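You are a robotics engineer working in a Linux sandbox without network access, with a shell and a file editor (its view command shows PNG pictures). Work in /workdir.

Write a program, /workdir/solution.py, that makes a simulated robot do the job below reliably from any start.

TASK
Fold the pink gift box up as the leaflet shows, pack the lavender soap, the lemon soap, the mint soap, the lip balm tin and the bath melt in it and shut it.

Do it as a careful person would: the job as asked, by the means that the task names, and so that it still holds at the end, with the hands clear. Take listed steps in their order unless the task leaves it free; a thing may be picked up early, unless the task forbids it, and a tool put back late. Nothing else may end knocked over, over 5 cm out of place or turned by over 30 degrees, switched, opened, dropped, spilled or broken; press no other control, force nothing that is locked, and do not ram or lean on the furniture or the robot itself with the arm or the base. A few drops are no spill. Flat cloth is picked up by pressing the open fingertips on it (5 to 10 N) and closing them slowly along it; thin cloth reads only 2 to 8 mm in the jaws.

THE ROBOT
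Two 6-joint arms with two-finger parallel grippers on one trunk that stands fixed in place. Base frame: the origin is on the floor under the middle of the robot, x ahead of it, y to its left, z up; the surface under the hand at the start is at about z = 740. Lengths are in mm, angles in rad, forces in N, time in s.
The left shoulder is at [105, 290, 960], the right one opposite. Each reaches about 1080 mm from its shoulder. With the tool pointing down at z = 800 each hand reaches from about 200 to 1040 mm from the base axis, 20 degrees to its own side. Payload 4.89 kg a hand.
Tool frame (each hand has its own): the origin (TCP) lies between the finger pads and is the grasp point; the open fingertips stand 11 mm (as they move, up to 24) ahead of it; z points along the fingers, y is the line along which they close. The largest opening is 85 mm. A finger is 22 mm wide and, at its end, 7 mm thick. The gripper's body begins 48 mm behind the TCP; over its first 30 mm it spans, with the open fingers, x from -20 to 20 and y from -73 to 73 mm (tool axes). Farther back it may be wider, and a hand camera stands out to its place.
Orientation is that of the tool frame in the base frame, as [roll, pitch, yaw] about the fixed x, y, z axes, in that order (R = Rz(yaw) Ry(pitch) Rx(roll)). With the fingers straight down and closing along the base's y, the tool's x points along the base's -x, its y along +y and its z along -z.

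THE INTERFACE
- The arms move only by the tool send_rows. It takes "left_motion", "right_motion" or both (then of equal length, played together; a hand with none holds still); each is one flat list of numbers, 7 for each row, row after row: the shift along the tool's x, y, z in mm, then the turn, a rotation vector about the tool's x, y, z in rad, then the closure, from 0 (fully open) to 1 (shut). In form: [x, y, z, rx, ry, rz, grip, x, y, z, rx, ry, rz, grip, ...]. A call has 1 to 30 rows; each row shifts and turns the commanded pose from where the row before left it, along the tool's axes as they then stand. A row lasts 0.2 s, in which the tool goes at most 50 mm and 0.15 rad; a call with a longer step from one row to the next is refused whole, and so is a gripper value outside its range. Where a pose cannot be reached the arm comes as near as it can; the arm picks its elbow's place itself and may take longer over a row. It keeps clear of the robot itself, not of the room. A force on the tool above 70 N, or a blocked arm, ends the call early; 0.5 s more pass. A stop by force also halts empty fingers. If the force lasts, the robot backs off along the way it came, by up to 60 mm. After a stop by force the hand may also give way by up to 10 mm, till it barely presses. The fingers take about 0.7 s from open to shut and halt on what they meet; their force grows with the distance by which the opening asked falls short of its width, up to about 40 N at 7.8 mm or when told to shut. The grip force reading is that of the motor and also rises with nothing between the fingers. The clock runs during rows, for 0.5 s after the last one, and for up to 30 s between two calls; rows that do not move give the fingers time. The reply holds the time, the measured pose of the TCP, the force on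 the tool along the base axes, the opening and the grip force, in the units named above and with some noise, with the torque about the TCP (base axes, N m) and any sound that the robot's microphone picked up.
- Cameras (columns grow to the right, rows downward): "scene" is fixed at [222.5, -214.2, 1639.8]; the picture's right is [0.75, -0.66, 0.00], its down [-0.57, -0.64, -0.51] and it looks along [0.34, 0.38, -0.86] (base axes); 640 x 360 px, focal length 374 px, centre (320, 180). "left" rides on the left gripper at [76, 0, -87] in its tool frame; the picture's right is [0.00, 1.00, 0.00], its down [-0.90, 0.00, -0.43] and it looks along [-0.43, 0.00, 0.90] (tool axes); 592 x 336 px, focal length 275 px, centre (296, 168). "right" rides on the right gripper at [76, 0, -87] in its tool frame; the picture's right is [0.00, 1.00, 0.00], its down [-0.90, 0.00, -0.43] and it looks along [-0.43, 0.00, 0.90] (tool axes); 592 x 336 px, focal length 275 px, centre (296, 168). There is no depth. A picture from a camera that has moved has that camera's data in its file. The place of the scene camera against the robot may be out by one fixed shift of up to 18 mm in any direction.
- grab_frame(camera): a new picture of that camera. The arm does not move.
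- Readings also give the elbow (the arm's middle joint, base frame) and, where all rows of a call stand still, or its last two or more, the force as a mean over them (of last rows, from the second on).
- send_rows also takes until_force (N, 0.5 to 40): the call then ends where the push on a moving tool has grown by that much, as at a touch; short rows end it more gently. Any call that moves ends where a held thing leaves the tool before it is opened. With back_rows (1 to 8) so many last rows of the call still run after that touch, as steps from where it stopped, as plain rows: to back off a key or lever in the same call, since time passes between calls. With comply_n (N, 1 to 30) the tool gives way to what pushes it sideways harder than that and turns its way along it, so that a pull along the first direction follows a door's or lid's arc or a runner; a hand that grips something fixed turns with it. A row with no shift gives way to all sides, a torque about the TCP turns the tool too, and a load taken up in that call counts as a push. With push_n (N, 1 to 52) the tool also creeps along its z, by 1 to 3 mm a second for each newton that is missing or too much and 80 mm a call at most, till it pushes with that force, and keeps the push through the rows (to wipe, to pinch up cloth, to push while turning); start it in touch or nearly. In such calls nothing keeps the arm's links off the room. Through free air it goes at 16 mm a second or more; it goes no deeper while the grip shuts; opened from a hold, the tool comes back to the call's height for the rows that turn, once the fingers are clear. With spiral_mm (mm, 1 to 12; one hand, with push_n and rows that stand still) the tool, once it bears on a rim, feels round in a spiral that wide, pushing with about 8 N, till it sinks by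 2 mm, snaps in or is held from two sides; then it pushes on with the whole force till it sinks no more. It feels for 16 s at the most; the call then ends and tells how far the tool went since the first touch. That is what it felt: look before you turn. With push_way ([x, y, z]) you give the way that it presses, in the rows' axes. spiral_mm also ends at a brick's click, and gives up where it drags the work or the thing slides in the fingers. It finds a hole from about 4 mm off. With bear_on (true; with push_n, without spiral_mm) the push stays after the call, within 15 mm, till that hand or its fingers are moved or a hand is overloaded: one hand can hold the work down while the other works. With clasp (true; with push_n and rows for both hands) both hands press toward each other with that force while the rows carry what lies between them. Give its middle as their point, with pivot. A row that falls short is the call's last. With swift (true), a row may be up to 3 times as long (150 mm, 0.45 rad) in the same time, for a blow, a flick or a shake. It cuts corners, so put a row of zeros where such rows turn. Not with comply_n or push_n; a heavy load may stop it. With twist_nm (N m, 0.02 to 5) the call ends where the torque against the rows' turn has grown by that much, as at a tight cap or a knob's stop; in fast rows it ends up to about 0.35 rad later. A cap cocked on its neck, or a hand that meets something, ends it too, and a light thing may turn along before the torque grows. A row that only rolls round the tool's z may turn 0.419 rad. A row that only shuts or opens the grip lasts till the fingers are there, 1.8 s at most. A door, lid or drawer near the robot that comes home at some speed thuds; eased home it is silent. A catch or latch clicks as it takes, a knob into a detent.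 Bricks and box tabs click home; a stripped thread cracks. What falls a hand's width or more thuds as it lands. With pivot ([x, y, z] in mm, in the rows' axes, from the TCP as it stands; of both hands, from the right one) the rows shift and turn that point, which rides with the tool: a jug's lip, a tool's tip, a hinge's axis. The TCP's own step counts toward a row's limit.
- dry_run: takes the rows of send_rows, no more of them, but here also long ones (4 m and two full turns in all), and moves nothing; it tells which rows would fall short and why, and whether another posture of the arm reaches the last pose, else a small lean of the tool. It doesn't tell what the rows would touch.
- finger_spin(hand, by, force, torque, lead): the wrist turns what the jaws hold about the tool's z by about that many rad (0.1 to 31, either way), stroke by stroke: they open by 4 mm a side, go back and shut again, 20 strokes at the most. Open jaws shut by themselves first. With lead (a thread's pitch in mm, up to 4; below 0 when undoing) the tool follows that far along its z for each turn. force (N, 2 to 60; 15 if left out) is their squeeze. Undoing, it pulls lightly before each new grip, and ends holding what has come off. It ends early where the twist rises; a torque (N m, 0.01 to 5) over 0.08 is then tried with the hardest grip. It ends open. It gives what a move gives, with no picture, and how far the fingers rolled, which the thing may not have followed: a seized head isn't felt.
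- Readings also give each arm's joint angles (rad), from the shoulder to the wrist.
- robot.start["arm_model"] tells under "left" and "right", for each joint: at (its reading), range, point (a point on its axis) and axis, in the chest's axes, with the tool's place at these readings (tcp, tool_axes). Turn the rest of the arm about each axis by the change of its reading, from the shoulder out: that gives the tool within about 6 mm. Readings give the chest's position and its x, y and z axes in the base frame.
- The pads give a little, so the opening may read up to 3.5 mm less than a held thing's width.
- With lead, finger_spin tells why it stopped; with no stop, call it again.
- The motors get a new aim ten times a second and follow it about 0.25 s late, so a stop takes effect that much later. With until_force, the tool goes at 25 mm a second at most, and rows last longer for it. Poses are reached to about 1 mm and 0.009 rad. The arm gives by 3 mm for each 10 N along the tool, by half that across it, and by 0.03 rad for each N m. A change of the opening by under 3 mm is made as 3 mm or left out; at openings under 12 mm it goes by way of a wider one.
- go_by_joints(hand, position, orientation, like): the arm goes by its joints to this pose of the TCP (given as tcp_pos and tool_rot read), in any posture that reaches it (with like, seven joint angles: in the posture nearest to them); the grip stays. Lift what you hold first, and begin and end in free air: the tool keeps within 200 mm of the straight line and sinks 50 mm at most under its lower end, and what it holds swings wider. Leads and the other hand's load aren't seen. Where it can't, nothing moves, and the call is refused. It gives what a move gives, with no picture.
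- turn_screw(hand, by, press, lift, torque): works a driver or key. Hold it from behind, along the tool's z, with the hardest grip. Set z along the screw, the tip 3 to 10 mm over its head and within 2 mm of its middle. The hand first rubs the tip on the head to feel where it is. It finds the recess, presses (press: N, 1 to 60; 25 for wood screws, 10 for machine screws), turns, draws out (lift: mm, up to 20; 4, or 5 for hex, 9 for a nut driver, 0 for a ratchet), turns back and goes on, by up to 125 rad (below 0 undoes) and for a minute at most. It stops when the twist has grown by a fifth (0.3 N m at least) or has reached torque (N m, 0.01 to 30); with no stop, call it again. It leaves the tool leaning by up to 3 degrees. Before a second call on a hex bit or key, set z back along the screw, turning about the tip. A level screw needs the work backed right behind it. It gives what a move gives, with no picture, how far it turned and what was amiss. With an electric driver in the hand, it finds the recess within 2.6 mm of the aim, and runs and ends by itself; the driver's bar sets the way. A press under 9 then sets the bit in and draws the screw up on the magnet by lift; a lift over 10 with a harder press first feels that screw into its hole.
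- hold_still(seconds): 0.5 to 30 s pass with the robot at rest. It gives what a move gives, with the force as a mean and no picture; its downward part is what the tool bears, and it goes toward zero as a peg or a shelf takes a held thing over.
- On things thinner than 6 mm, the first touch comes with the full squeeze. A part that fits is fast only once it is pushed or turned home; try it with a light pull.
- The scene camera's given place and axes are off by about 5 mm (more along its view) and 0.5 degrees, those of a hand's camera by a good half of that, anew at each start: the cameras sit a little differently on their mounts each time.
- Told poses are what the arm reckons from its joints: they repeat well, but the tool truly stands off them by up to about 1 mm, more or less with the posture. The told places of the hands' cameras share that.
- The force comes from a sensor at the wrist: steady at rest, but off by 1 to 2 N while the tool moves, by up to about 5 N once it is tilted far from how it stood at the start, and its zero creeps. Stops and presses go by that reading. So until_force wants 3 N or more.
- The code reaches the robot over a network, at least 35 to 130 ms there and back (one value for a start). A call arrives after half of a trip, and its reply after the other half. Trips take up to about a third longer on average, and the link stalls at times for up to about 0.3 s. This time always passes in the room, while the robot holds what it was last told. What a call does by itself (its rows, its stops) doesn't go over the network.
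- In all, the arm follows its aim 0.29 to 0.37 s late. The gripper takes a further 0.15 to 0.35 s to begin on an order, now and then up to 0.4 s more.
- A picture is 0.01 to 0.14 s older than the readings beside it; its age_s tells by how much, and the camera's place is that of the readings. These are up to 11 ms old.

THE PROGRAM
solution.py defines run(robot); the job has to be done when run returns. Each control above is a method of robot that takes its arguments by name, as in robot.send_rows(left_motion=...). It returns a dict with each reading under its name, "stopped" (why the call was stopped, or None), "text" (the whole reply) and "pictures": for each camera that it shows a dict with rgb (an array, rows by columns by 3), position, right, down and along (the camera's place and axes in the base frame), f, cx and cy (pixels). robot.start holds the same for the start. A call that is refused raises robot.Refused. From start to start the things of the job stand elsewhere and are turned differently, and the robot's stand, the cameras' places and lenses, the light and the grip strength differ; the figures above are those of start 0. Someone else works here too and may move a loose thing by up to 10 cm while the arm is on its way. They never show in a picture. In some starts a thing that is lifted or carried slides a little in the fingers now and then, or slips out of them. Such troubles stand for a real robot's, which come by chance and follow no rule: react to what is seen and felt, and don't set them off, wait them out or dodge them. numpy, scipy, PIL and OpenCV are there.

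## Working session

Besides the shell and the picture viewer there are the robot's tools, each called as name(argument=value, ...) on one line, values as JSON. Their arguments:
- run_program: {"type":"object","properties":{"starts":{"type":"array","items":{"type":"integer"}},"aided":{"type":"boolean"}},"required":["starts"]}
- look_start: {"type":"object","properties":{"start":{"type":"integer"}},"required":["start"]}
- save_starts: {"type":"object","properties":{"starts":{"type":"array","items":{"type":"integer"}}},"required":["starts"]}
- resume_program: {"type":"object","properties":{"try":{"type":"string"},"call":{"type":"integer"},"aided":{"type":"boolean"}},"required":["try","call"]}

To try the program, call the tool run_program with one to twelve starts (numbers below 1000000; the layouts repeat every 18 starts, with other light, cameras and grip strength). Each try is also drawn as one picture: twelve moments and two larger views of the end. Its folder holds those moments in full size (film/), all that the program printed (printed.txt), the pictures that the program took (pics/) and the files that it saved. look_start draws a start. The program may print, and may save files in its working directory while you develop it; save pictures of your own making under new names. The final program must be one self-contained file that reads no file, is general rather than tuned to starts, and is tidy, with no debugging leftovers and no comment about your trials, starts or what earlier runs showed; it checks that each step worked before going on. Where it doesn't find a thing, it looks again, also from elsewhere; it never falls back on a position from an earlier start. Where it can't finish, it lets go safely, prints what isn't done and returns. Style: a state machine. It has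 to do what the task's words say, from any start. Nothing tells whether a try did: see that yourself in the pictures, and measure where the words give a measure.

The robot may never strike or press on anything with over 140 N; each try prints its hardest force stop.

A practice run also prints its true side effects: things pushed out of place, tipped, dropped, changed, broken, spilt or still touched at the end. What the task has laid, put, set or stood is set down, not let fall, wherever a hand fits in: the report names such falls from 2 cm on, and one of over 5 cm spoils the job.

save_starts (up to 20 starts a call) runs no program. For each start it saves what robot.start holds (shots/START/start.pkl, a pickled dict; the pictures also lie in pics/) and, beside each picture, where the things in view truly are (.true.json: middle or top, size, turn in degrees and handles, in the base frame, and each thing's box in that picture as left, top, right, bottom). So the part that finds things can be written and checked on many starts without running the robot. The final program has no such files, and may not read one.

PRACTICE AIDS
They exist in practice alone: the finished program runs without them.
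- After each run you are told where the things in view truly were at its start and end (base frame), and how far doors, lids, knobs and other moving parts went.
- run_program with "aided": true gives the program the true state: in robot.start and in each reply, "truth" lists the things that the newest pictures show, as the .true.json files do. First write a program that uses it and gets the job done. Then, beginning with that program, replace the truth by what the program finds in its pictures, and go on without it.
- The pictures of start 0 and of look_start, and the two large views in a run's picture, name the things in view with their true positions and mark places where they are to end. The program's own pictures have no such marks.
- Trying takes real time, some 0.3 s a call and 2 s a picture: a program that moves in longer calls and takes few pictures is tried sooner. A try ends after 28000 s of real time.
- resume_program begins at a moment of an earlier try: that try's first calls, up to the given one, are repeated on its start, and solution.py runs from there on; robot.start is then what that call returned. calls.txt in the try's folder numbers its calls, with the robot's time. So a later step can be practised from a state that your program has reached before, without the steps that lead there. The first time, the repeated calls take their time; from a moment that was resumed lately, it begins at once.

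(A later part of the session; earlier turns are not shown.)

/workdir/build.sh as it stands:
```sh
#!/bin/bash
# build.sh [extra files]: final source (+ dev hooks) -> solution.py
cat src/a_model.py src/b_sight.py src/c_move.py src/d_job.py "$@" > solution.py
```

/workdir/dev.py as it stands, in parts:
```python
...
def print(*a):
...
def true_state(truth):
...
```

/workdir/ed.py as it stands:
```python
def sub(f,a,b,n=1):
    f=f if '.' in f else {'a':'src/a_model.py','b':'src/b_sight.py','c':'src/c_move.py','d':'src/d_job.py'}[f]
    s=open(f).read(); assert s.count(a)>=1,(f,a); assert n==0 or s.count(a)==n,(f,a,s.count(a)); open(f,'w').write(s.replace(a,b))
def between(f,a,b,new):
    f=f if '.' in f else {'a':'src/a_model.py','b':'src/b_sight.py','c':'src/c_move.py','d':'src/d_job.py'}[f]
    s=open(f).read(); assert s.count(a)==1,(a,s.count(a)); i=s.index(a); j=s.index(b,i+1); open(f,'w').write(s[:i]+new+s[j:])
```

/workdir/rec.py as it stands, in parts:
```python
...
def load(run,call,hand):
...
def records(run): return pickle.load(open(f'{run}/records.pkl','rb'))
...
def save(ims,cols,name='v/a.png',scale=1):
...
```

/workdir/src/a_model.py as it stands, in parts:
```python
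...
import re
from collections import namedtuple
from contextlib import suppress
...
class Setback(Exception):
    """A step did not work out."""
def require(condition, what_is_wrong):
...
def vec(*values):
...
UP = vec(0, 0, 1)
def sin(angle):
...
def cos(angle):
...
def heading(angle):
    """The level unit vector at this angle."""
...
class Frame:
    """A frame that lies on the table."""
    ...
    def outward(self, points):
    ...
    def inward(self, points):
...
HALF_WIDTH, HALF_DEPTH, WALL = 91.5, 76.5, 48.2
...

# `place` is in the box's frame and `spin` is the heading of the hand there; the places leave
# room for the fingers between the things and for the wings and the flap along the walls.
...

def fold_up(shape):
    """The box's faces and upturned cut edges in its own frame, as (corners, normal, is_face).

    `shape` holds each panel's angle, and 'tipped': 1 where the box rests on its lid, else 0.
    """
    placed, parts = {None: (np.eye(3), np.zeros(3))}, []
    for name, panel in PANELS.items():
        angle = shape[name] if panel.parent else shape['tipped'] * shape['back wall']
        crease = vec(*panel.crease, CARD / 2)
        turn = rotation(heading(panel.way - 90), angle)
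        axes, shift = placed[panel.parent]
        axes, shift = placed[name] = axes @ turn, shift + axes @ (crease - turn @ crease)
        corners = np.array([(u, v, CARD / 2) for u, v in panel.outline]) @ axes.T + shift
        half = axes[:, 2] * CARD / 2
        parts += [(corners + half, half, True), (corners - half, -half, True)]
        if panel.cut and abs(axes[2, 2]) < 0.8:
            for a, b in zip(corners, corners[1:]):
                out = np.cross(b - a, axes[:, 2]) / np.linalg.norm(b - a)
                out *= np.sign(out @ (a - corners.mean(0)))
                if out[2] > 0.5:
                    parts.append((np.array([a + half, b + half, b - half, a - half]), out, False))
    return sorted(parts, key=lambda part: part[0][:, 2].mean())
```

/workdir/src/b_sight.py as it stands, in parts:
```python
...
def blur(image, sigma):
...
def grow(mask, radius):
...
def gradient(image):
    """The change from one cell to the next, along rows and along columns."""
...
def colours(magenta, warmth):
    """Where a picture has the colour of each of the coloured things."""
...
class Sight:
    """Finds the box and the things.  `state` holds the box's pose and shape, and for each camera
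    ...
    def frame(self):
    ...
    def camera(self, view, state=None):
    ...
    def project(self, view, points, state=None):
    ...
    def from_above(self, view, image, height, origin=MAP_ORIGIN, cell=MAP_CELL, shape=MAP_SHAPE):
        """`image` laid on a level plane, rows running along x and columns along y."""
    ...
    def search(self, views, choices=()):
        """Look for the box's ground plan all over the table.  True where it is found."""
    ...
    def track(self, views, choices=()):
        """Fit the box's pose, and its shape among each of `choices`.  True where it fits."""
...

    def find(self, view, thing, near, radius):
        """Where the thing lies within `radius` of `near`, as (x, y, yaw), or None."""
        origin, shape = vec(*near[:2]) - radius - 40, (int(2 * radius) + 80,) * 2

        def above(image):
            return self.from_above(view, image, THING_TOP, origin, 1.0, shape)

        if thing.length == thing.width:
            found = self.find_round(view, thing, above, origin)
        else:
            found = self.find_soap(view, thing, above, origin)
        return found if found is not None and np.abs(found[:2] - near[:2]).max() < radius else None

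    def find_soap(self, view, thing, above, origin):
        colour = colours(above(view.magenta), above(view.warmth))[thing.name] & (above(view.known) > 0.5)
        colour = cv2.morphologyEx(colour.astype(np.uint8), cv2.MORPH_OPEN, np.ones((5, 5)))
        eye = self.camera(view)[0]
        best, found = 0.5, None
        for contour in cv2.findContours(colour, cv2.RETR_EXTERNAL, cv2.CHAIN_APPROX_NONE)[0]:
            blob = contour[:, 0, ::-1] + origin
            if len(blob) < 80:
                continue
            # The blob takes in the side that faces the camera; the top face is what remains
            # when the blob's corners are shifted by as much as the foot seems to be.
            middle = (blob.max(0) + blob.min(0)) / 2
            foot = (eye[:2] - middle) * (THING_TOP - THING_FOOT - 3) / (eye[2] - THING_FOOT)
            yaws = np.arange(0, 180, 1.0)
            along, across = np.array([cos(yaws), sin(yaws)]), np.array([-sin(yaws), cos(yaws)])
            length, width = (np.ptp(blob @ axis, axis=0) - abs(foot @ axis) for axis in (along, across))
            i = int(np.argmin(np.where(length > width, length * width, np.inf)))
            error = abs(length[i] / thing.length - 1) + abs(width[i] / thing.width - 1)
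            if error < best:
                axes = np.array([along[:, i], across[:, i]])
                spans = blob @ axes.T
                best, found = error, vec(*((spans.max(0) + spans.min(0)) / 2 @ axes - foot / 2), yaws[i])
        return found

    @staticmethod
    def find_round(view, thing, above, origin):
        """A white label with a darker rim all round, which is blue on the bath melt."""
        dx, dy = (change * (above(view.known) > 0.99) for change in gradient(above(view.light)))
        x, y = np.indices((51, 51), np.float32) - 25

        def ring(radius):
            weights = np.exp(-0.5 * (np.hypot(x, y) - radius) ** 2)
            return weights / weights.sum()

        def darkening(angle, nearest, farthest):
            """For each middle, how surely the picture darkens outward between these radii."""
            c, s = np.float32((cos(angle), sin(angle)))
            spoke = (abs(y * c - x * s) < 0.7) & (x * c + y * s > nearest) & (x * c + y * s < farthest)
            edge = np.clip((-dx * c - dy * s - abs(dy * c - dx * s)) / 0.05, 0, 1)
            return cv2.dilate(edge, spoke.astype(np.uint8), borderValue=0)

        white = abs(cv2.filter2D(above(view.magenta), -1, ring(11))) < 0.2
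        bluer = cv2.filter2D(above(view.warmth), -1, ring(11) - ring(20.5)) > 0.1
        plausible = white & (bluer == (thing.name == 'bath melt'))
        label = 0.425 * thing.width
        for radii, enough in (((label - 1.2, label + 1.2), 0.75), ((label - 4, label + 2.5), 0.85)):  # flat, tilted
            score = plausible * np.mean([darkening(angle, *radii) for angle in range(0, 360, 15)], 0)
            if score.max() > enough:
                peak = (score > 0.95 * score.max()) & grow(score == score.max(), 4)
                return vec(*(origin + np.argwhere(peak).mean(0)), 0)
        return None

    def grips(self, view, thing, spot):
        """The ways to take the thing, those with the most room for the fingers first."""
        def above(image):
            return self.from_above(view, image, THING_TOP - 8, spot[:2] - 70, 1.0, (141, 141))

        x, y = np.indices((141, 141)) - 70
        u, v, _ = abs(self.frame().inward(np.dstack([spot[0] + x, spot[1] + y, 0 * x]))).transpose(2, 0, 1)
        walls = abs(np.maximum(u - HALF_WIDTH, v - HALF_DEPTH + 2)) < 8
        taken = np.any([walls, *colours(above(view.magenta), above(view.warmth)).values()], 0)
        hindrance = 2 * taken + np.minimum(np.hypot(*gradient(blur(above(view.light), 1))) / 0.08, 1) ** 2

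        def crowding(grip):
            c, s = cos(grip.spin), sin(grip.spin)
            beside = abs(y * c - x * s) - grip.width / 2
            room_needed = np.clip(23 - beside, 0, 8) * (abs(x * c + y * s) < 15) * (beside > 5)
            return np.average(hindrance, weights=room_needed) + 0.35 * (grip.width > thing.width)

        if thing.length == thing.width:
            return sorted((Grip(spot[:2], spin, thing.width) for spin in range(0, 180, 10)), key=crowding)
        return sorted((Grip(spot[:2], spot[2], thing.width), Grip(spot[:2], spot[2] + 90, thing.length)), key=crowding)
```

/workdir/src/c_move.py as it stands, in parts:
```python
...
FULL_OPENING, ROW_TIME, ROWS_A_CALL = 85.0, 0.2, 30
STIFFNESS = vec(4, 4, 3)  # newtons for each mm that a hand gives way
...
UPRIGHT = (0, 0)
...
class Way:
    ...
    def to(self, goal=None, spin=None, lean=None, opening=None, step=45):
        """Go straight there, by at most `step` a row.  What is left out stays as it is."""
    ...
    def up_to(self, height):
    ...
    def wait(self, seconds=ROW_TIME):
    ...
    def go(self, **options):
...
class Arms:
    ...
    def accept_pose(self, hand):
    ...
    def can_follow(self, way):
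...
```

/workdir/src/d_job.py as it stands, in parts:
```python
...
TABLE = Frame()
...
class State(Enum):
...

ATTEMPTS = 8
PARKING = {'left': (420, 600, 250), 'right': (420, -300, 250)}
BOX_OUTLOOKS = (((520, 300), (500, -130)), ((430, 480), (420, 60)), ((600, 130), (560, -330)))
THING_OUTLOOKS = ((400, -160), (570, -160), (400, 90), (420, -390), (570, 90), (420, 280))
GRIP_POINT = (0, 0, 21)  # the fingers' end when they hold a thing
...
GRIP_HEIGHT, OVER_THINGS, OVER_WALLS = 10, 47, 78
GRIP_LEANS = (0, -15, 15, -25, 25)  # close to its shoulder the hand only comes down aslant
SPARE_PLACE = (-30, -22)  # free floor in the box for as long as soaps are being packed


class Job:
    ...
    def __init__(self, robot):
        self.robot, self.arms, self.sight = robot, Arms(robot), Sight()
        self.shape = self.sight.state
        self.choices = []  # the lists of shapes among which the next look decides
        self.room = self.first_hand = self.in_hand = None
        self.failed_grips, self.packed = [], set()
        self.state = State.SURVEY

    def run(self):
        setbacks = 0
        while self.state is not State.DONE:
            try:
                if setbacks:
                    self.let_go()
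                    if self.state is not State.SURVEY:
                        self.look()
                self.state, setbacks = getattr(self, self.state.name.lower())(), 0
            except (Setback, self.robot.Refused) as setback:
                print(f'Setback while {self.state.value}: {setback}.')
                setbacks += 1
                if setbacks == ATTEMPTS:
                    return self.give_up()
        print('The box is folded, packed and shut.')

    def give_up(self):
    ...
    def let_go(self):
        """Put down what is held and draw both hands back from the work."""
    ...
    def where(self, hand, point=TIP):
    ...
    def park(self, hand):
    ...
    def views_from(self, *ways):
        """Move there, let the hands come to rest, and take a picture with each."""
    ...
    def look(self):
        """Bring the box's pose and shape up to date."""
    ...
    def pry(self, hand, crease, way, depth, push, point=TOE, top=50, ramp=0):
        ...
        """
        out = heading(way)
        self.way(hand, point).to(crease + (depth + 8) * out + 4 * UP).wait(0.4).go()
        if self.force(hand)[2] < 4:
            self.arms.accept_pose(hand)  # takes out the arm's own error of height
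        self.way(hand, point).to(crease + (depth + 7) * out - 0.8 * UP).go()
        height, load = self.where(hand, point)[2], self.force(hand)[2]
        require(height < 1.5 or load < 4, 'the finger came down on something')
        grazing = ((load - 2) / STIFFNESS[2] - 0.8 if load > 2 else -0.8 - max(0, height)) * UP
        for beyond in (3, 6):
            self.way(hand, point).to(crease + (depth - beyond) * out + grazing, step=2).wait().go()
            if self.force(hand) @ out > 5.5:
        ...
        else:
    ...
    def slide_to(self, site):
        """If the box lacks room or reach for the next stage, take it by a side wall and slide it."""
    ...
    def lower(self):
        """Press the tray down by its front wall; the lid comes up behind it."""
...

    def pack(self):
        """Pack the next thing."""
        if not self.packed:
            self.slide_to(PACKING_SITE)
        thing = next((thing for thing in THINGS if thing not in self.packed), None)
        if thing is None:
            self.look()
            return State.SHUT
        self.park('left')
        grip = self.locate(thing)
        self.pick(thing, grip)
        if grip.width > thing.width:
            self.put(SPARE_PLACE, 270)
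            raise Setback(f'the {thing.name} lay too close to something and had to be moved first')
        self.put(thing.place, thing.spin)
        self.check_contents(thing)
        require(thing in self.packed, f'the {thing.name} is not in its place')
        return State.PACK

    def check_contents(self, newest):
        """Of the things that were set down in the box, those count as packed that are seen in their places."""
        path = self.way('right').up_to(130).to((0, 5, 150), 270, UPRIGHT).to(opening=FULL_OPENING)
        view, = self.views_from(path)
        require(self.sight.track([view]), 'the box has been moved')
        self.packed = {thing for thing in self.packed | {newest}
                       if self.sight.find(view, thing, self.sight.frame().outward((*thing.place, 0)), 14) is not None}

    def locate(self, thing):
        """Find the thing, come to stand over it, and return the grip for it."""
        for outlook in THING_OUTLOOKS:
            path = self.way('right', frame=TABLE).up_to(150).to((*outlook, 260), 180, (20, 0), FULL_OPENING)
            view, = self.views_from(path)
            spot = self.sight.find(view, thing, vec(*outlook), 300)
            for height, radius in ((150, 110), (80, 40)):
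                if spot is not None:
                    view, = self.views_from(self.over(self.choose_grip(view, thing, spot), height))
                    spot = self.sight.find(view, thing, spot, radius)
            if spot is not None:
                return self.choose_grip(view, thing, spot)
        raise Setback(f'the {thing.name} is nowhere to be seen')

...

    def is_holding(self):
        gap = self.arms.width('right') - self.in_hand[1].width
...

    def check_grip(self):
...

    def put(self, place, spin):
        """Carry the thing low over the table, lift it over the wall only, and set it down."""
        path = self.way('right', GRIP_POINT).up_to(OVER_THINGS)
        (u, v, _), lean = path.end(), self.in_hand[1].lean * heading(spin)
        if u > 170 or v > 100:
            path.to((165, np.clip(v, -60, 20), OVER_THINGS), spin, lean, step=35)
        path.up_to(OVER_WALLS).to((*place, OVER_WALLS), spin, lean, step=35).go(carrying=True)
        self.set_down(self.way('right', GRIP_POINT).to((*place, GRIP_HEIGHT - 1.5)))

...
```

View /workdir/v/a.png

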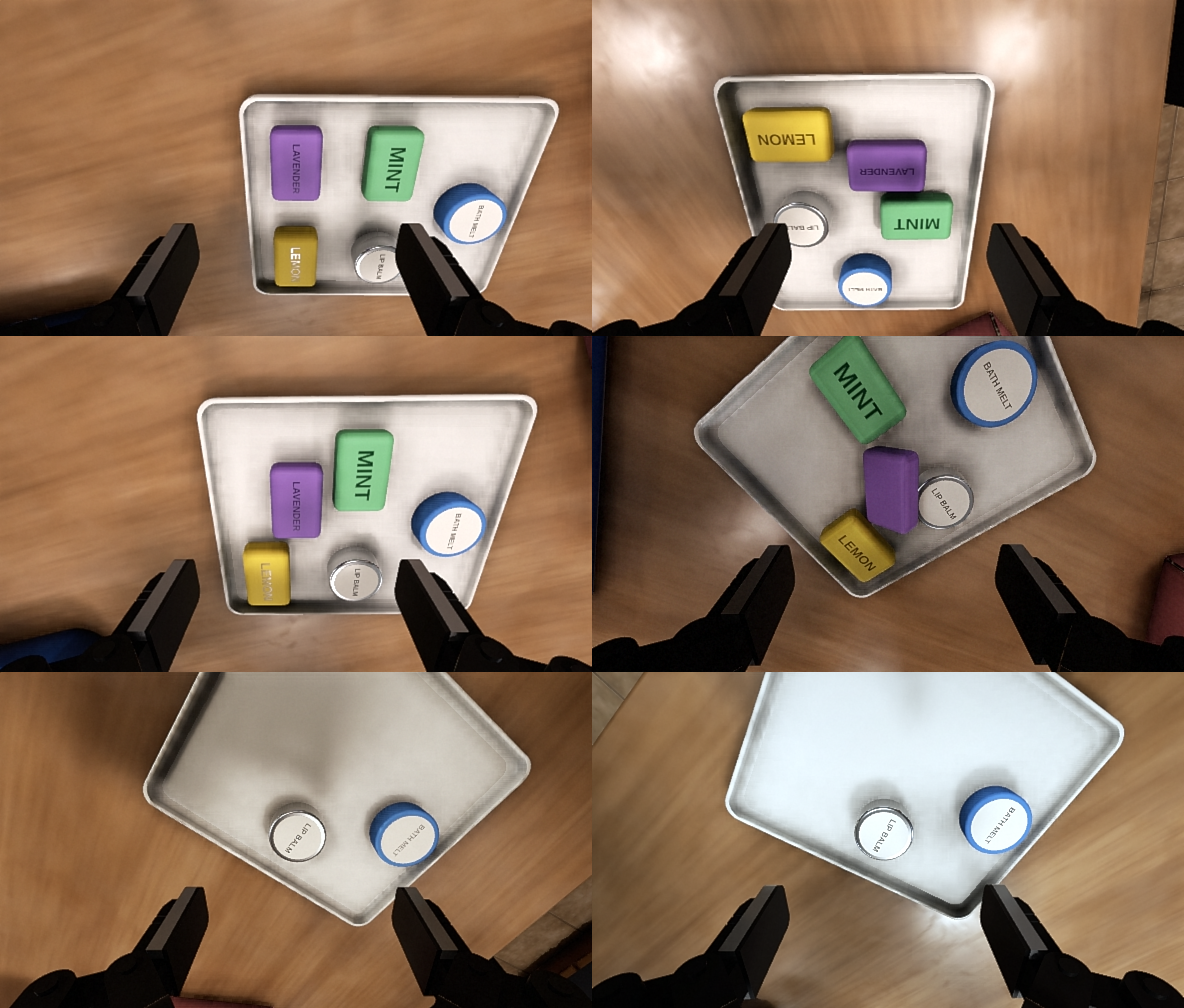

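```bash
cd /workdir && cat > t11.py <<'E'
from rec import *
import re
E=[]
for run in sorted(glob.glob('runs/035_start*')):
    for r in records(run):
        if r['kind']=='find' and r['radius']==14:
            t=true_state(r['truth'])[1].get(r['thing'])
            if t is None: continue
            E.append((*Frame(r['near'][0],r['near'][1],r['before']['yaw']).inward((*t['centre'][:2],0))[:2],))
E=np.array(E); print(len(E),E.mean(0),np.percentile(abs(E),[50,90,99,100],axis=0))
import collections
C=collections.Counter()
for run in glob.glob('runs/035_start*')+glob.glob('runs/031_start*'):
    for l in open(run+'/log.txt'):
        m=re.search(r' pick r .* w(\d+)/(\d+)',l)
        if m and int(m[2])>8: C[m[1]]+=1
print(sorted(C.items()))
e=[]
for run in glob.glob('runs/035_start*'):
    for l in open(run+'/log.txt'):
        m=re.search(r'r14 err\((\S+) (\S+) ',l)
        if m: e.append((float(m[1]),float(m[2])))
print(np.percentile(np.abs(e),[50,90,99,100],axis=0))
E
python3 t11.py; cat t8.py
```

```text
114 [ 1.14227158 -1.23543731] [[ 1.1627231   0.97001603]
 [ 2.78715909  3.3830505 ]
 [ 7.06758588 10.05752349]
 [26.55463839 28.00394333]]
[('34', 79), ('37', 8), ('38', 1), ('39', 21), ('43', 20), ('44', 1), ('52', 2), ('57', 1), ('58', 2), ('60', 2), ('62', 1)]
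[[0.5   1.2  ]
 [1.    2.38 ]
 [1.588 2.788]
 [4.6   2.9  ]]
from t6 import *
from multiprocessing import Pool
def one(a):
    run,c,st,T,near,rad=a; res=[]
    v=load(run,*c); S=Sight(); S.state.update(st); near=v.origin[:2] if near is None else near[:2]
    for th in THINGS:
        r=S.find(v,th,vec(*near),max(rad,60)); t=T.get(th.name)
        there=t is not None and np.abs(vec(*t['centre'][:2])-near[:2]).max()<max(rad,60)
        if there:
            p=S.project(v,np.array([vec(*t['centre'][:2],22)+25*heading(a) for a in range(0,360,30)])).astype(int)
            there=bool((p>=0).all() and (p<(592,336)).all() and v.known[p[:,1],p[:,0]].mean()>.9)
        if r is not None or there:
            e='NONE' if r is None else 'FALSE' if t is None else np.round(r[:2]-t['centre'][:2],1)
            g=S.grips(v,th,r)[0].width>th.width if r is not None and rad<=110 and rad>14 else False
            res.append((run[4:],c[0],th.name[:4],rad,int(v.origin[2]),there,g,e))
    return res
if __name__=='__main__':
    cv2.setNumThreads(1); L=[a for a in samples() if a[0][5:8] in sys.argv[1:]]
    with Pool(2) as P: res=sum(P.map(one,L,8),[])
    for r in res:
        if isinstance(r[-1],str) or np.abs(r[-1]).max()>6 or r[-2]: print(*r)
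    print(len(res))
```

```bash
cd /workdir && cp -r src src_035 && cat t6.py | head -30 && cat > e10.py <<'E'
from ed import *
between('a', "# `place` is in the box's frame", "def fold_up(shape):", '''# A place is in the box's frame, and its `spin` is the heading of the hand there.  Filled in this order,
# the places leave room for the fingers between the things, and for the wings and the flap along the walls.
Place = namedtuple('Place', 'middle spin')
SOAP_PLACES = Place((0, 36), 270), Place((48, 21), 360), Place((-48, 21), 360)
ROUND_PLACES = Place((33, -31), 270), Place((-33, -31), 270)
SPARE_PLACE = Place((-33, -19), 270)  # for a soap that has to be taken anew

Thing = namedtuple('Thing', 'name width length places')
THINGS = (
    Thing('lavender soap', 34, 52, SOAP_PLACES),
    Thing('lemon soap', 34, 52, SOAP_PLACES),
    Thing('mint soap', 34, 52, SOAP_PLACES),
    Thing('lip balm tin', 40, 40, ROUND_PLACES),
    Thing('bath melt', 44, 44, ROUND_PLACES),
)
THING_FOOT, THING_TOP, TRAY_RIM = 4.0, 22.0, 14.0
Sighting = namedtuple('Sighting', 'middle yaw on_edge')
# A grip's `lean` is toward its `spin`, along the faces of the fingers.  One of no width is a push.
Grip = namedtuple('Grip', 'spot spin width lean drawback in_the_way', defaults=(0, 0, None))


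def covers(thing, sighting, points):
    """Which of these points of the table the thing lies on."""
    corner = thing.width / 2 if thing.length == thing.width else 3
    beyond = abs(Frame(*sighting.middle, sighting.yaw).inward(points)[..., :2]) - vec(thing.length, thing.width) / 2
    return np.linalg.norm(np.maximum(beyond + corner, 0), axis=-1) < corner


''')
between('b', "    def find(self, view, thing, near, radius):", "    @staticmethod\n    def find_round", '''    def find(self, view, thing, near, radius):
        """A Sighting of the thing within `radius` of `near`, or None."""
        origin, shape = vec(*near[:2]) - radius - 40, (int(2 * radius) + 80,) * 2

        def above(image):
            return self.from_above(view, image, THING_TOP, origin, 1.0, shape)

        found = self.find_round(view, thing, above, origin) if thing.length == thing.width else None
        found = found or self.find_coloured(view, thing, above, origin)
        return found if found and np.abs(found.middle - near[:2]).max() < radius else None

    def find_coloured(self, view, thing, above, origin):
        """A patch of the thing's colour that has the size of one of its faces."""
        colour = colours(above(view.magenta), above(view.warmth)).get(thing.name, False) & (above(view.known) > 0.5)
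        colour = cv2.morphologyEx(colour.astype(np.uint8), cv2.MORPH_OPEN, np.ones((5, 5)))
        eye, yaws = self.camera(view)[0], np.arange(0, 180, 1.0)
        along, across = np.array([cos(yaws), sin(yaws)]), np.array([-sin(yaws), cos(yaws)])
        # On edge the face is nearer to the camera and seems larger.
        faces = np.array([(thing.length, thing.width), (1.1 * thing.length, 22), (1.2 * thing.width, 24)])
        best, found = 0.45, None
        for contour in cv2.findContours(colour, cv2.RETR_EXTERNAL, cv2.CHAIN_APPROX_NONE)[0]:
            blob = contour[:, 0, ::-1] + origin
            if len(blob) < 80:
                continue
            # The blob takes in the side that faces the camera; the top face is what remains
            # when the blob's corners are shifted by as much as the foot seems to be.
            middle = (blob.max(0) + blob.min(0)) / 2
            foot = (eye[:2] - middle) * (THING_TOP - THING_FOOT - 3) / (eye[2] - THING_FOOT)
            length, width = (np.ptp(blob @ axis, axis=0) - abs(foot @ axis) for axis in (along, across))
            i = int(np.argmin(np.where(length >= width, length * width, np.inf)))
            errors = abs((length[i], width[i]) / faces - 1).sum(1) + (0, 0.15, 0.15)
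            if errors.min() < best:
                axes = np.array([along[:, i], across[:, i]])
                spans = blob @ axes.T
                best = errors.min()
                found = Sighting((spans.max(0) + spans.min(0)) / 2 @ axes - foot / 2, yaws[i], errors.argmin() > 0)
        return found

''')
s=open('src/b_sight.py').read(); i=s.index("    @staticmethod\n    def find_round")
open('src/b_sight.py','w').write(s[:i]+'''    @staticmethod
    def find_round(view, thing, above, origin):
        """A white label with a darker rim all round, which is blue on the bath melt; or the tin's bare foot."""
        dx, dy = (change * (above(view.known) > 0.99) for change in gradient(above(view.light)))
        x, y = np.indices((51, 51), np.float32) - 25

        def ring(radius):
            weights = np.exp(-0.5 * (np.hypot(x, y) - radius) ** 2)
            return weights / weights.sum()

        def edge(angle, nearest, farthest, sense):
            """For each middle, how surely the picture has such an edge on this spoke, between these radii."""
            c, s = np.float32((cos(angle), sin(angle)))
            spoke = (abs(y * c - x * s) < 0.7) & (x * c + y * s > nearest) & (x * c + y * s < farthest)
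            sureness = np.clip((sense(dx * c + dy * s) - abs(dy * c - dx * s)) / 0.05, 0, 1)
            return cv2.dilate(sureness, spoke.astype(np.uint8), borderValue=0)

        grey = abs(cv2.filter2D(above(view.magenta), -1, ring(11))) < 0.2
        bluer = cv2.filter2D(above(view.warmth), -1, ring(11) - ring(20.5)) > 0.1
        is_melt, label = thing.name == 'bath melt', 0.425 * thing.width
        flat, tilted = (label - 1.2, label + 1.2, np.negative, 0.75), (label - 4, label + 2.5, np.negative, 0.85)
        upside_down = (thing.width / 2 - 2, thing.width / 2 + 1.2, np.abs, 0.8)
        for *circle, enough in (flat, tilted) if is_melt else (flat, tilted, upside_down):
            score = (grey & (bluer == is_melt)) * np.mean([edge(angle, *circle) for angle in range(0, 360, 15)], 0)
            if score.max() > enough:
                peak = (score > 0.95 * score.max()) & grow(score == score.max(), 4)
                return Sighting(origin + np.argwhere(peak).mean(0), 0, False)
        return None

    def grips(self, view, thing, found):
        """The ways to take the thing or to push it over, each with its drawback."""
        def above(image):
            return self.from_above(view, image, TRAY_RIM, found.middle - 70, 1.0, (141, 141))

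        x, y = np.indices((141, 141)) - 70
        ground = np.dstack([found.middle[0] + x, found.middle[1] + y, 0 * x])
        u, v, _ = abs(self.frame().inward(ground)).transpose(2, 0, 1)
        walls = abs(np.maximum(u - HALF_WIDTH, v - HALF_DEPTH + 2)) < 4
        sightings = {other: self.find(view, other, found.middle, 75) for other in THINGS if other is not thing}
        neighbours = {other: covers(other, seen, ground) for other, seen in sightings.items() if seen}
        clutter = (np.any(list(colours(above(view.magenta), above(view.warmth)).values()), 0)
                   + np.minimum(np.hypot(*gradient(blur(above(view.light), 1))) / 0.08, 1) ** 2)

        def rated(spin, width, drawback):
            lane, beside = abs(x * cos(spin) + y * sin(spin)) < 13, abs(y * cos(spin) - x * sin(spin)) - width / 2
            on_walls = walls[lane & (beside < (26 if width else 44))].mean()
            drawback += 4 * (on_walls > 0) + 10 * on_walls
            if not width:
                return Grip(found.middle, spin, width, drawback=drawback)
            drawback += np.average(clutter, weights=np.clip(23 - beside, 0, 8) * lane * (beside > 5))
            under = {other: mask[lane & (abs(beside - 9) < 4)].mean() for other, mask in neighbours.items()}
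            in_the_way = max(under, key=under.get) if any(under.values()) else None
            drawback += bool(in_the_way) + 3 * sum(under.values())
            return Grip(found.middle, spin, width, drawback=drawback, in_the_way=in_the_way)

        push = rated(found.yaw, 0, 0 if found.on_edge else 3.5)
        if thing.length == thing.width and not found.on_edge:
            return [push] + [rated(spin, thing.width, 0) for spin in range(0, 180, 10)]
        return [push, rated(found.yaw, thing.width, 3 * found.on_edge),
                rated(found.yaw + 90, thing.length, 0.35 + 1.5 * found.on_edge)]
''')
sub('d', "SPARE_PLACE = (-30, -22)  # free floor in the box for as long as soaps are being packed\n", "")
sub('d', "ATTEMPTS = 8\n", "ATTEMPTS, PACKING_ATTEMPTS = 8, 20\n")
sub('a', "from collections import namedtuple", "from collections import Counter, namedtuple")
sub('d', "        self.failed_grips, self.packed = [], set()\n", "        self.order, self.put_off, self.failed_grips = list(THINGS), set(), []\n        self.packed = {}  # the place of each thing that is in the box\n")
between('d', "        setbacks = 0\n", "        print('The box is folded", '''        setbacks, recovering = Counter(), False
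        while self.state is not State.DONE:
            try:
                if recovering:
                    self.let_go()
                    if self.state is not State.SURVEY:
                        self.look()
                self.state, recovering = getattr(self, self.state.name.lower())(), False
            except (Setback, self.robot.Refused) as setback:
                print(f'Setback while {self.state.value}: {setback}.')
                setbacks[self.state] += 1
                recovering = True
                if setbacks[self.state] == (PACKING_ATTEMPTS if self.state is State.PACK else ATTEMPTS):
                    return self.give_up()
''')
sub('d', "        grazing = ((load - 2) / STIFFNESS[2] - 0.8 if load > 2 else -0.8 - max(0, height)) * UP",
 "        grazing = (min((load - 2) / STIFFNESS[2], 1.4) - 0.8 if load > 2 else -0.8 - max(0, height)) * UP")
between('d', "    def pack(self):", "    def is_holding(self):", '''    def pack(self):
        """Pack the next thing; but first one that keeps the fingers from it."""
        if not self.packed:
            self.slide_to(PACKING_SITE)
        thing = next((thing for thing in self.order if thing not in self.packed), None)
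        if thing is None:
            self.look()
            return State.SHUT
        self.park('left')
        place = next(place for place in thing.places if place not in self.packed.values())
        grip = self.locate(thing, place)
        if grip.in_the_way not in (None, *self.packed) and (thing, grip.in_the_way) not in self.put_off:
            self.put_off.add((thing, grip.in_the_way))
            self.order.insert(0, grip.in_the_way)
            return State.PACK
        self.failed_grips.append(grip)
        if not grip.width:
            self.push_over(grip)
            raise Setback(f'the {thing.name} did not lie flat and had to be pushed over')
        self.pick(thing, grip)
        if grip.width > thing.width:
            self.put(SPARE_PLACE)
            raise Setback(f'the {thing.name} lay too close to something and had to be moved first')
        self.put(place)
        self.failed_grips = []
        self.check_contents({**self.packed, thing: place})
        return State.PACK

    def check_contents(self, places):
        """Of the things that were set down in the box, those count as packed that lie flat in their places."""
        path = self.way('right').up_to(130).to((0, 5, 150), 270, UPRIGHT).to(opening=FULL_OPENING)
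        view, = self.views_from(path)
        require(self.sight.track([view]), 'the box has been moved')
        self.packed = {}
        for thing, place in places.items():
            found = self.sight.find(view, thing, self.sight.frame().outward((*place.middle, 0)), 9)
            if found and not found.on_edge:
                self.packed[thing] = place
        require(self.packed == places, 'a thing is not in its place')

    def locate(self, thing, place):
        """Find the thing, come to stand over it, and return the grip for it."""
        for outlook in THING_OUTLOOKS:
            path = self.way('right', frame=TABLE).up_to(150).to((*outlook, 260), 180, (20, 0), FULL_OPENING)
            view, = self.views_from(path)
            found = self.sight.find(view, thing, vec(*outlook), 300)
            for height, radius in ((150, 110), (100, 40)):
                if found:
                    view, = self.views_from(self.over(self.choose_grip(view, thing, found, place), height))
                    found = self.sight.find(view, thing, found.middle, radius)
            if found:
                return self.choose_grip(view, thing, found, place)
        raise Setback(f'the {thing.name} is nowhere to be seen')

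    def over(self, grip, height, opening=None):
        path = self.way('right', GRIP_POINT, TABLE)
        return path.to((*grip.spot, height), grip.spin, grip.lean * heading(grip.spin), opening)

    def choose_grip(self, view, thing, found, place):
        """The best grip in reach, with the least turn on the way to the place.  Failures count against it."""
        def drawback(grip):
            return grip.drawback + 1.5 * sum(
                np.linalg.norm(grip.spot - failed.spot) < 10 and abs(sin(grip.spin - failed.spin)) < 0.45
                for failed in self.failed_grips if failed.width == grip.width)

        least = np.clip(place.spin + self.sight.frame().yaw - 90, 130, 170)
        for grip in sorted(self.sight.grips(view, thing, found), key=drawback):
            for lean in GRIP_LEANS:
                grip = grip._replace(spin=(grip.spin - least) % 180 + least, lean=lean)
                if self.arms.can_follow(self.over(grip, 80).to((*grip.spot, 0))):
                    return grip
        raise Setback(f'the {thing.name} is out of reach')

    def push_over(self, grip):
        """Sweep across the spot, away from the box's walls and just above whatever lies flat."""
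        offset, way = grip.spot - self.sight.frame().origin[:2], heading(grip.spin + 90)[:2]
        u, v, _ = self.sight.frame().inward((*grip.spot, 0))
        if (way @ offset > 0) == (abs(u) < HALF_WIDTH and abs(v) < HALF_DEPTH):
            way = -way
        start = grip._replace(spot=grip.spot - 28 * way)
        self.over(start, OVER_WALLS, 0).wait(0.6).go()
        require(not self.over(start, THING_TOP + 7).go(until_force=8), 'the finger came down on something')
        self.over(grip._replace(spot=grip.spot + 22 * way), THING_TOP + 7).go(until_force=8)

    def pick(self, thing, grip):
        def rise_to(height):
            self.arms.accept_pose('right')
            return self.way('right', GRIP_POINT).up_to(height)

        def too_wide():
            return self.arms.width('right') > grip.width + 1.3

        self.over(grip, 70, grip.width + 11).wait(0.4).to((*grip.spot, OVER_THINGS)).go()
        if self.over(grip, GRIP_HEIGHT).go(until_force=8):
            # On the tray's rim the fingers are low enough.  Higher up they only get what lies higher, too.
            height = self.where('right', GRIP_POINT)[2] + 2
            rise_to(height if height < THING_TOP - 4 else max(height, THING_TOP + 3)).go()
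        self.way('right').grip(grip.width - 5).go()
        if too_wide():  # the tray's rim may be between the fingers as well
            self.way('right').grip(grip.width + 11).go()
            rise_to(TRAY_RIM + 2).grip(grip.width - 5).go()
        require(not too_wide(), f'the fingers have closed on more than the {thing.name}')
        self.in_hand = thing, grip
        self.check_grip()

''')
sub('d', "def put(self, place, spin):", "def put(self, place):")
sub('d', "self.in_hand[1].lean * heading(spin)", "self.in_hand[1].lean * heading(place.spin)")
sub('d', "OVER_THINGS), spin, lean, step=35)", "OVER_THINGS), place.spin, lean, step=35)")
sub('d', "to((*place, OVER_WALLS), spin, lean, step=35)", "to((*place.middle, OVER_WALLS), place.spin, lean, step=35)")
sub('d', "to((*place, GRIP_HEIGHT - 1.5))", "to((*place.middle, GRIP_HEIGHT - 1.5))")
E
python3 e10.py; ./build.sh; python3 -c "import solution"
```

```text
from rec import *
def samples():
    for run in sorted(glob.glob('runs/02[67]_start*')+glob.glob('runs/03[1-9]_start*')):
        if not os.path.exists(run+'/records.pkl'): continue
        R=records(run); cal=[r for r in R if r['kind']=='calibrate']
        if not cal or '026' in run: continue
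        T0={}
        for r in R[:3]:
            for t in r['truth']: T0[t['name']]=t
        seen=set()
        for r in R:
            if r['kind']=='calibrate':
                for c in r['calls']:
                    if c[1]=='right': yield run,c,r['after'],T0,None,320
            if r['kind']=='find' and (r['calls'][0],r['radius']) not in seen:
                seen.add((r['calls'][0],r['radius'])); yield run,r['calls'][0],r['before'],{t['name']:t for t in r['truth']},r['near'],r['radius']
if __name__=='__main__':
    out=[]
    for run,c,st,T,near,rad in samples():
        v=load(run,*c); S=Sight(); S.state.update(st); near=v.origin[:2] if near is None else near[:2]; rad=max(rad,110)
        origin,shape=near-rad-40,(int(2*rad)+80,)*2
        A=[S.from_above(v,im,THING_TOP,origin,1.0,shape).astype(np.float16) for im in(v.light,v.warmth,v.known,v.magenta)]
        out.append((run[5:]+'#%d'%c[0],v.origin[2],A,{n:vec(*T[n]['centre'][:2])-origin for n in('lip balm tin','bath melt') if n in T}))
    pickle.dump(out,open('round.pkl','wb')); print(len(out))
```

```bash
cd /workdir && python3 - <<'E'
from ed import *
sub('b',"v - HALF_DEPTH + 2)) < 4","v - HALF_DEPTH + 2)) < 3")
sub('b',"y * sin(spin)) < 13,","y * sin(spin)) < 12,")
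E
cat > t8.py <<'E'
from t6 import *
from multiprocessing import Pool
def one(a):
    run,c,st,T,near,rad,target=a; res=[]
    v=load(run,*c); S=Sight(); S.state.update(st); near=v.origin[:2] if near is None else near[:2]; R=max(rad,75)
    for th in THINGS:
        r=S.find(v,th,vec(*near),R); t=T.get(th.name)
        there=t is not None and np.abs(vec(*t['centre'][:2])-near[:2]).max()<R-3
        if there:
            p=S.project(v,np.array([vec(*t['centre'][:2],22)+25*heading(a) for a in range(0,360,30)])).astype(int)
            there=bool((p>=0).all() and (p<(592,336)).all() and v.known[p[:,1],p[:,0]].mean()>.9)
        if r is not None or there:
            e='NONE' if r is None else 'FALSE' if t is None else np.round(r.middle-t['centre'][:2],1)
            g=''
            if r is not None and rad==40 and th.name==target:
                b=min(S.grips(v,th,r),key=lambda g:g.drawback)
                if b.width!=th.width or b.in_the_way or b.drawback>.6: g='GRIP w%d %.1f %s'%(b.width,b.drawback,b.in_the_way and b.in_the_way.name[:4])
            res.append((run[5:],c[0],th.name[:4],rad,int(there),t and t.get('tilt'),'EDGE' if r and r.on_edge else '',g,e))
    return res
def samples():
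    for run in sorted(glob.glob('runs/0[3-9]*_start*')):
        if run[5:8] not in sys.argv[1:] or not os.path.exists(run+'/records.pkl'): continue
        seen=set()
        for r in records(run):
            if r['kind']=='find' and r['calls'][0] not in seen:
                seen.add(r['calls'][0]); yield run,r['calls'][0],r['before'],{t['name']:t for t in r['truth']},r['near'],r['radius'],r['thing']
if __name__=='__main__':
    cv2.setNumThreads(1); L=list(samples())
    with Pool(os.cpu_count()) as P: res=sum(P.map(one,L,8),[])
    pickle.dump(res,open('res.pkl','wb')); print(len(L),len(res))
E
nproc; time python3 t8.py 031 032 035; cat > t8s.py <<'E'
import pickle,numpy as np,collections
res=pickle.load(open('res.pkl','rb'))
C=collections.OrderedDict()
for run,c,th,rad,there,tilt,edge,g,e in res:
    bad=e if isinstance(e,str) else 'FAR' if np.abs(e).max()>15 else 'off' if np.abs(e).max()>6 and there else ''
    if there and (tilt or 0)%180>60 and (tilt or 0)%180<120 and not edge and not bad: bad='noedge'
    if edge and not 60<(tilt or 0)%180<120 and (there or bad): bad+='falseedge'
    if bad or g: C.setdefault((run,th,tilt,bad,g),[]).append('%d/%d'%(c,rad))
for k,v in C.items(): print(*k,len(v),*v[:3])
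E
python3 t8s.py
```

```text
2
921 2583
031_start1 lave 0 falseedge  1 197/320
031_start11 lemo 0 falseedge  1 208/320
031_start11 lip  0 FAR  1 225/110
031_start13 lip  0 FAR  2 276/110 278/40
031_start16 lave 0  GRIP w52 0.7 None 3 196/40 211/40 226/40
031_start3 lave 0 falseedge  1 205/320
031_start3 lip  0 FAR  1 237/110
031_start4 lip  0 FAR  2 242/110 244/40
031_start8 lip  0 FAR  2 228/110 230/40
031_start9 lemo 0 falseedge  2 203/320 218/320
032_start18 lave 26 off  1 202/320
032_start34 lave 0 off  3 189/320 191/110 193/40
032_start34 mint 0 NONE  2 191/110 193/40
035_start18 lemo 0 FAR  11 180/300 198/300 216/300
035_start18 mint 88 off  2 259/300 290/300
035_start18 mint 88  GRIP w0 0.0 None 2 277/40 296/40
035_start18 mint 90 off  5 309/300 340/300 359/300
035_start18 mint 90 noedge  4 314/300 346/40 390/300
035_start18 mint 90  GRIP w0 0.0 None 2 327/40 396/40
035_start19 lip  0 FAR  1 301/40
035_start20 lemo 0 NONE  1 161/300
035_start20 lip  0 FAR  1 274/110
035_start21 lip  0 FAR  1 303/110
035_start22 lip  0 FAR  2 176/40 230/40
035_start22 lemo 0 NONE  14 224/300 242/300 260/300
035_start25 lave 23 off  1 193/40
035_start25 lip  0 FAR  1 320/40
035_start29 lemo 0 NONE  3 180/300 383/300 420/300
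035_start29 lave 0  GRIP w52 0.6 None 4 204/40 278/40 315/40
035_start29 lave 0  GRIP w52 0.7 None 3 241/40 389/40 426/40
035_start30 lemo 0 falseedge  1 197/300
035_start30 lip  0 FAR  1 312/110
035_start34 lave 0  GRIP w52 1.8 lemo 2 201/40 237/40
035_start34 lave 0  GRIP w52 2.0 lemo 1 219/40
035_start34 lave 0  GRIP w52 1.9 lemo 1 255/40
035_start34 lave 0  GRIP w52 1.7 lemo 1 273/40
035_start34 lave 0  GRIP w52 0.5 None 1 296/40
035_start34 lip  0 off  4 384/300 387/110 390/40
035_start34 bath 0 NONE  1 399/14
035_start34 lip  46 FAR  1 431/110
035_start34 lip  73 FAR  24 443/14 450/300 454/300
035_start34 lip  73 noedge  5 456/300 496/300 516/300
035_start34 lip  73 NONE  1 459/110
035_start35 lave 143  GRIP w52 2.4 lemo 1 217/40
035_start35 lave 146  GRIP w52 2.4 mint 1 235/40
035_start48 lave 76 off  1 194/300
035_start48 lave 76  GRIP w0 0.0 None 1 200/40
035_start48 lave 76 noedge  3 205/110 222/110 274/110
035_start48 lave 76 off GRIP w0 0.0 None 3 208/40 225/40 277/40
035_start48 lave 77 noedge  1 240/110
035_start48 lave 77  GRIP w0 0.0 None 1 243/40
035_start48 lave 78 noedge  1 257/110
035_start48 lave 78 off GRIP w52 0.7 None 1 260/40
035_start48 lip  0 FAR  2 277/40 295/40
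035_start48 lave 89 off GRIP w0 0.0 None 1 295/40
035_start48 lave 87 off GRIP w0 0.0 None 1 313/40
real	7m16.436s
user	12m19.882s
sys	1m45.670s
```

```bash
cd /workdir && cat > t12.py <<'E'
from rec import *
ims=[]
for a in sys.argv[1:]:
    run,c,n=a.split(','); run=glob.glob('runs/'+run.replace('/','_start'))[0]; c=int(c)
    r=[r for r in records(run) if r['kind']=='find' and r['calls'][0][0]==c][0]
    v=load(run,c,'right'); S=Sight(); S.state.update(r['before']); th=[t for t in THINGS if t.name.startswith(n)][0]
    f=S.find(v,th,vec(*r['near'][:2]),max(75,r['radius'])); im=v.rgb.copy()
    if f: cv2.circle(im,tuple(int(x) for x in S.project(v,vec(*f.middle,22))),5,(255,0,0),2)
    cv2.putText(im,a,(3,14),0,.5,(255,255,0),1); ims.append(im)
save(ims,3,scale=.75)
E
python3 t12.py 031/11,225,lip 031/13,278,lip 035/19,301,lip 035/22,176,lip 035/34,450,lip 035/48,277,lip 035/18,180,lem 035/20,161,lem 035/29,180,lem
```

```text
(no output)
```

View /workdir/v/a.png

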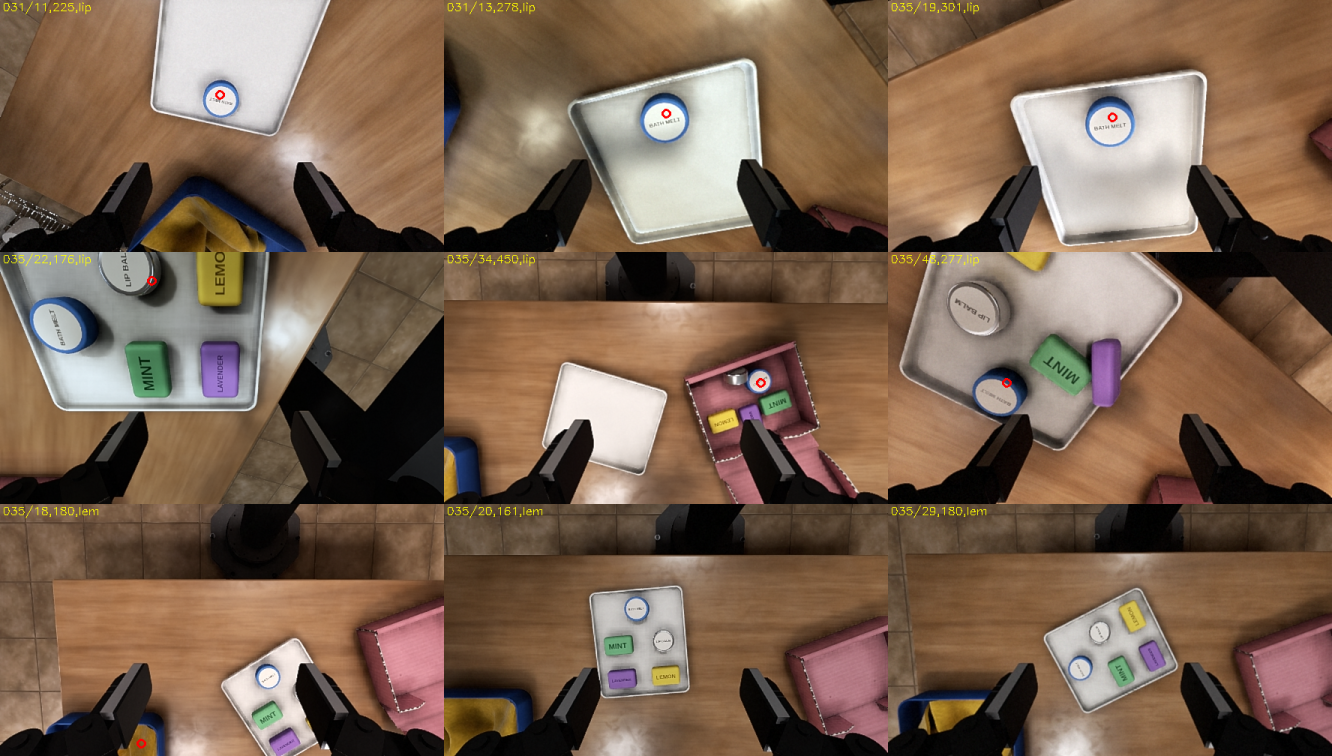

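```bash
cd /workdir && cat > t13.py <<'E'
from rec import *
ims=[]
for run,c in (('035_start20',161),('035_start29',180),('035_start22',224),('035_start30',197),('035_start19',None)):
    run='runs/'+run
    r=[r for r in records(run) if r['kind']=='find' and c in(None,r['calls'][0][0])][0]; c=r['calls'][0][0]
    v=load(run,c,'right'); S=Sight(); S.state.update(r['before']); T={t['name']:t for t in r['truth']}
    o=[]
    for n in('lavender soap','lemon soap','mint soap'):
        p=S.project(v,np.array([vec(*T[n]['centre'][:2],22)+12*heading(a) for a in range(0,360,30)])).astype(int)
        o.append('%s m%.2f w%.2f'%(n[:4],np.median(v.magenta[p[:,1],p[:,0]]),np.median(v.warmth[p[:,1],p[:,0]])))
    print(run,c,*o)
    C=colours(v.magenta,v.warmth); im=v.rgb.copy(); im[C['lemon soap']]=(255,0,0); im[C['mint soap']]=(0,255,0); ims.append(im)
save(ims[:4],2,scale=.8)
E
python3 t13.py; grep -h "lemon soap r300" runs/03[15]*/log.txt | awk '{print $6}' | cut -c1-4 | sort | uniq -c
```

```text
runs/035_start20 161 lave m0.87 w-0.20 lemo m-0.69 w0.93 mint m-0.67 w-0.12
runs/035_start29 180 lave m0.87 w-0.19 lemo m-0.69 w0.91 mint m-0.67 w-0.11
runs/035_start22 224 lave m0.90 w-0.26 lemo m-0.72 w0.86 mint m-0.59 w-0.17
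runs/035_start30 197 lave m0.81 w-0.20 lemo m-0.62 w0.75 mint m-0.54 w-0.14
runs/035_start19 169 lave m0.77 w-0.13 lemo m-0.68 w0.94 mint m-0.56 w-0.06
      1 None
     14 err(
```

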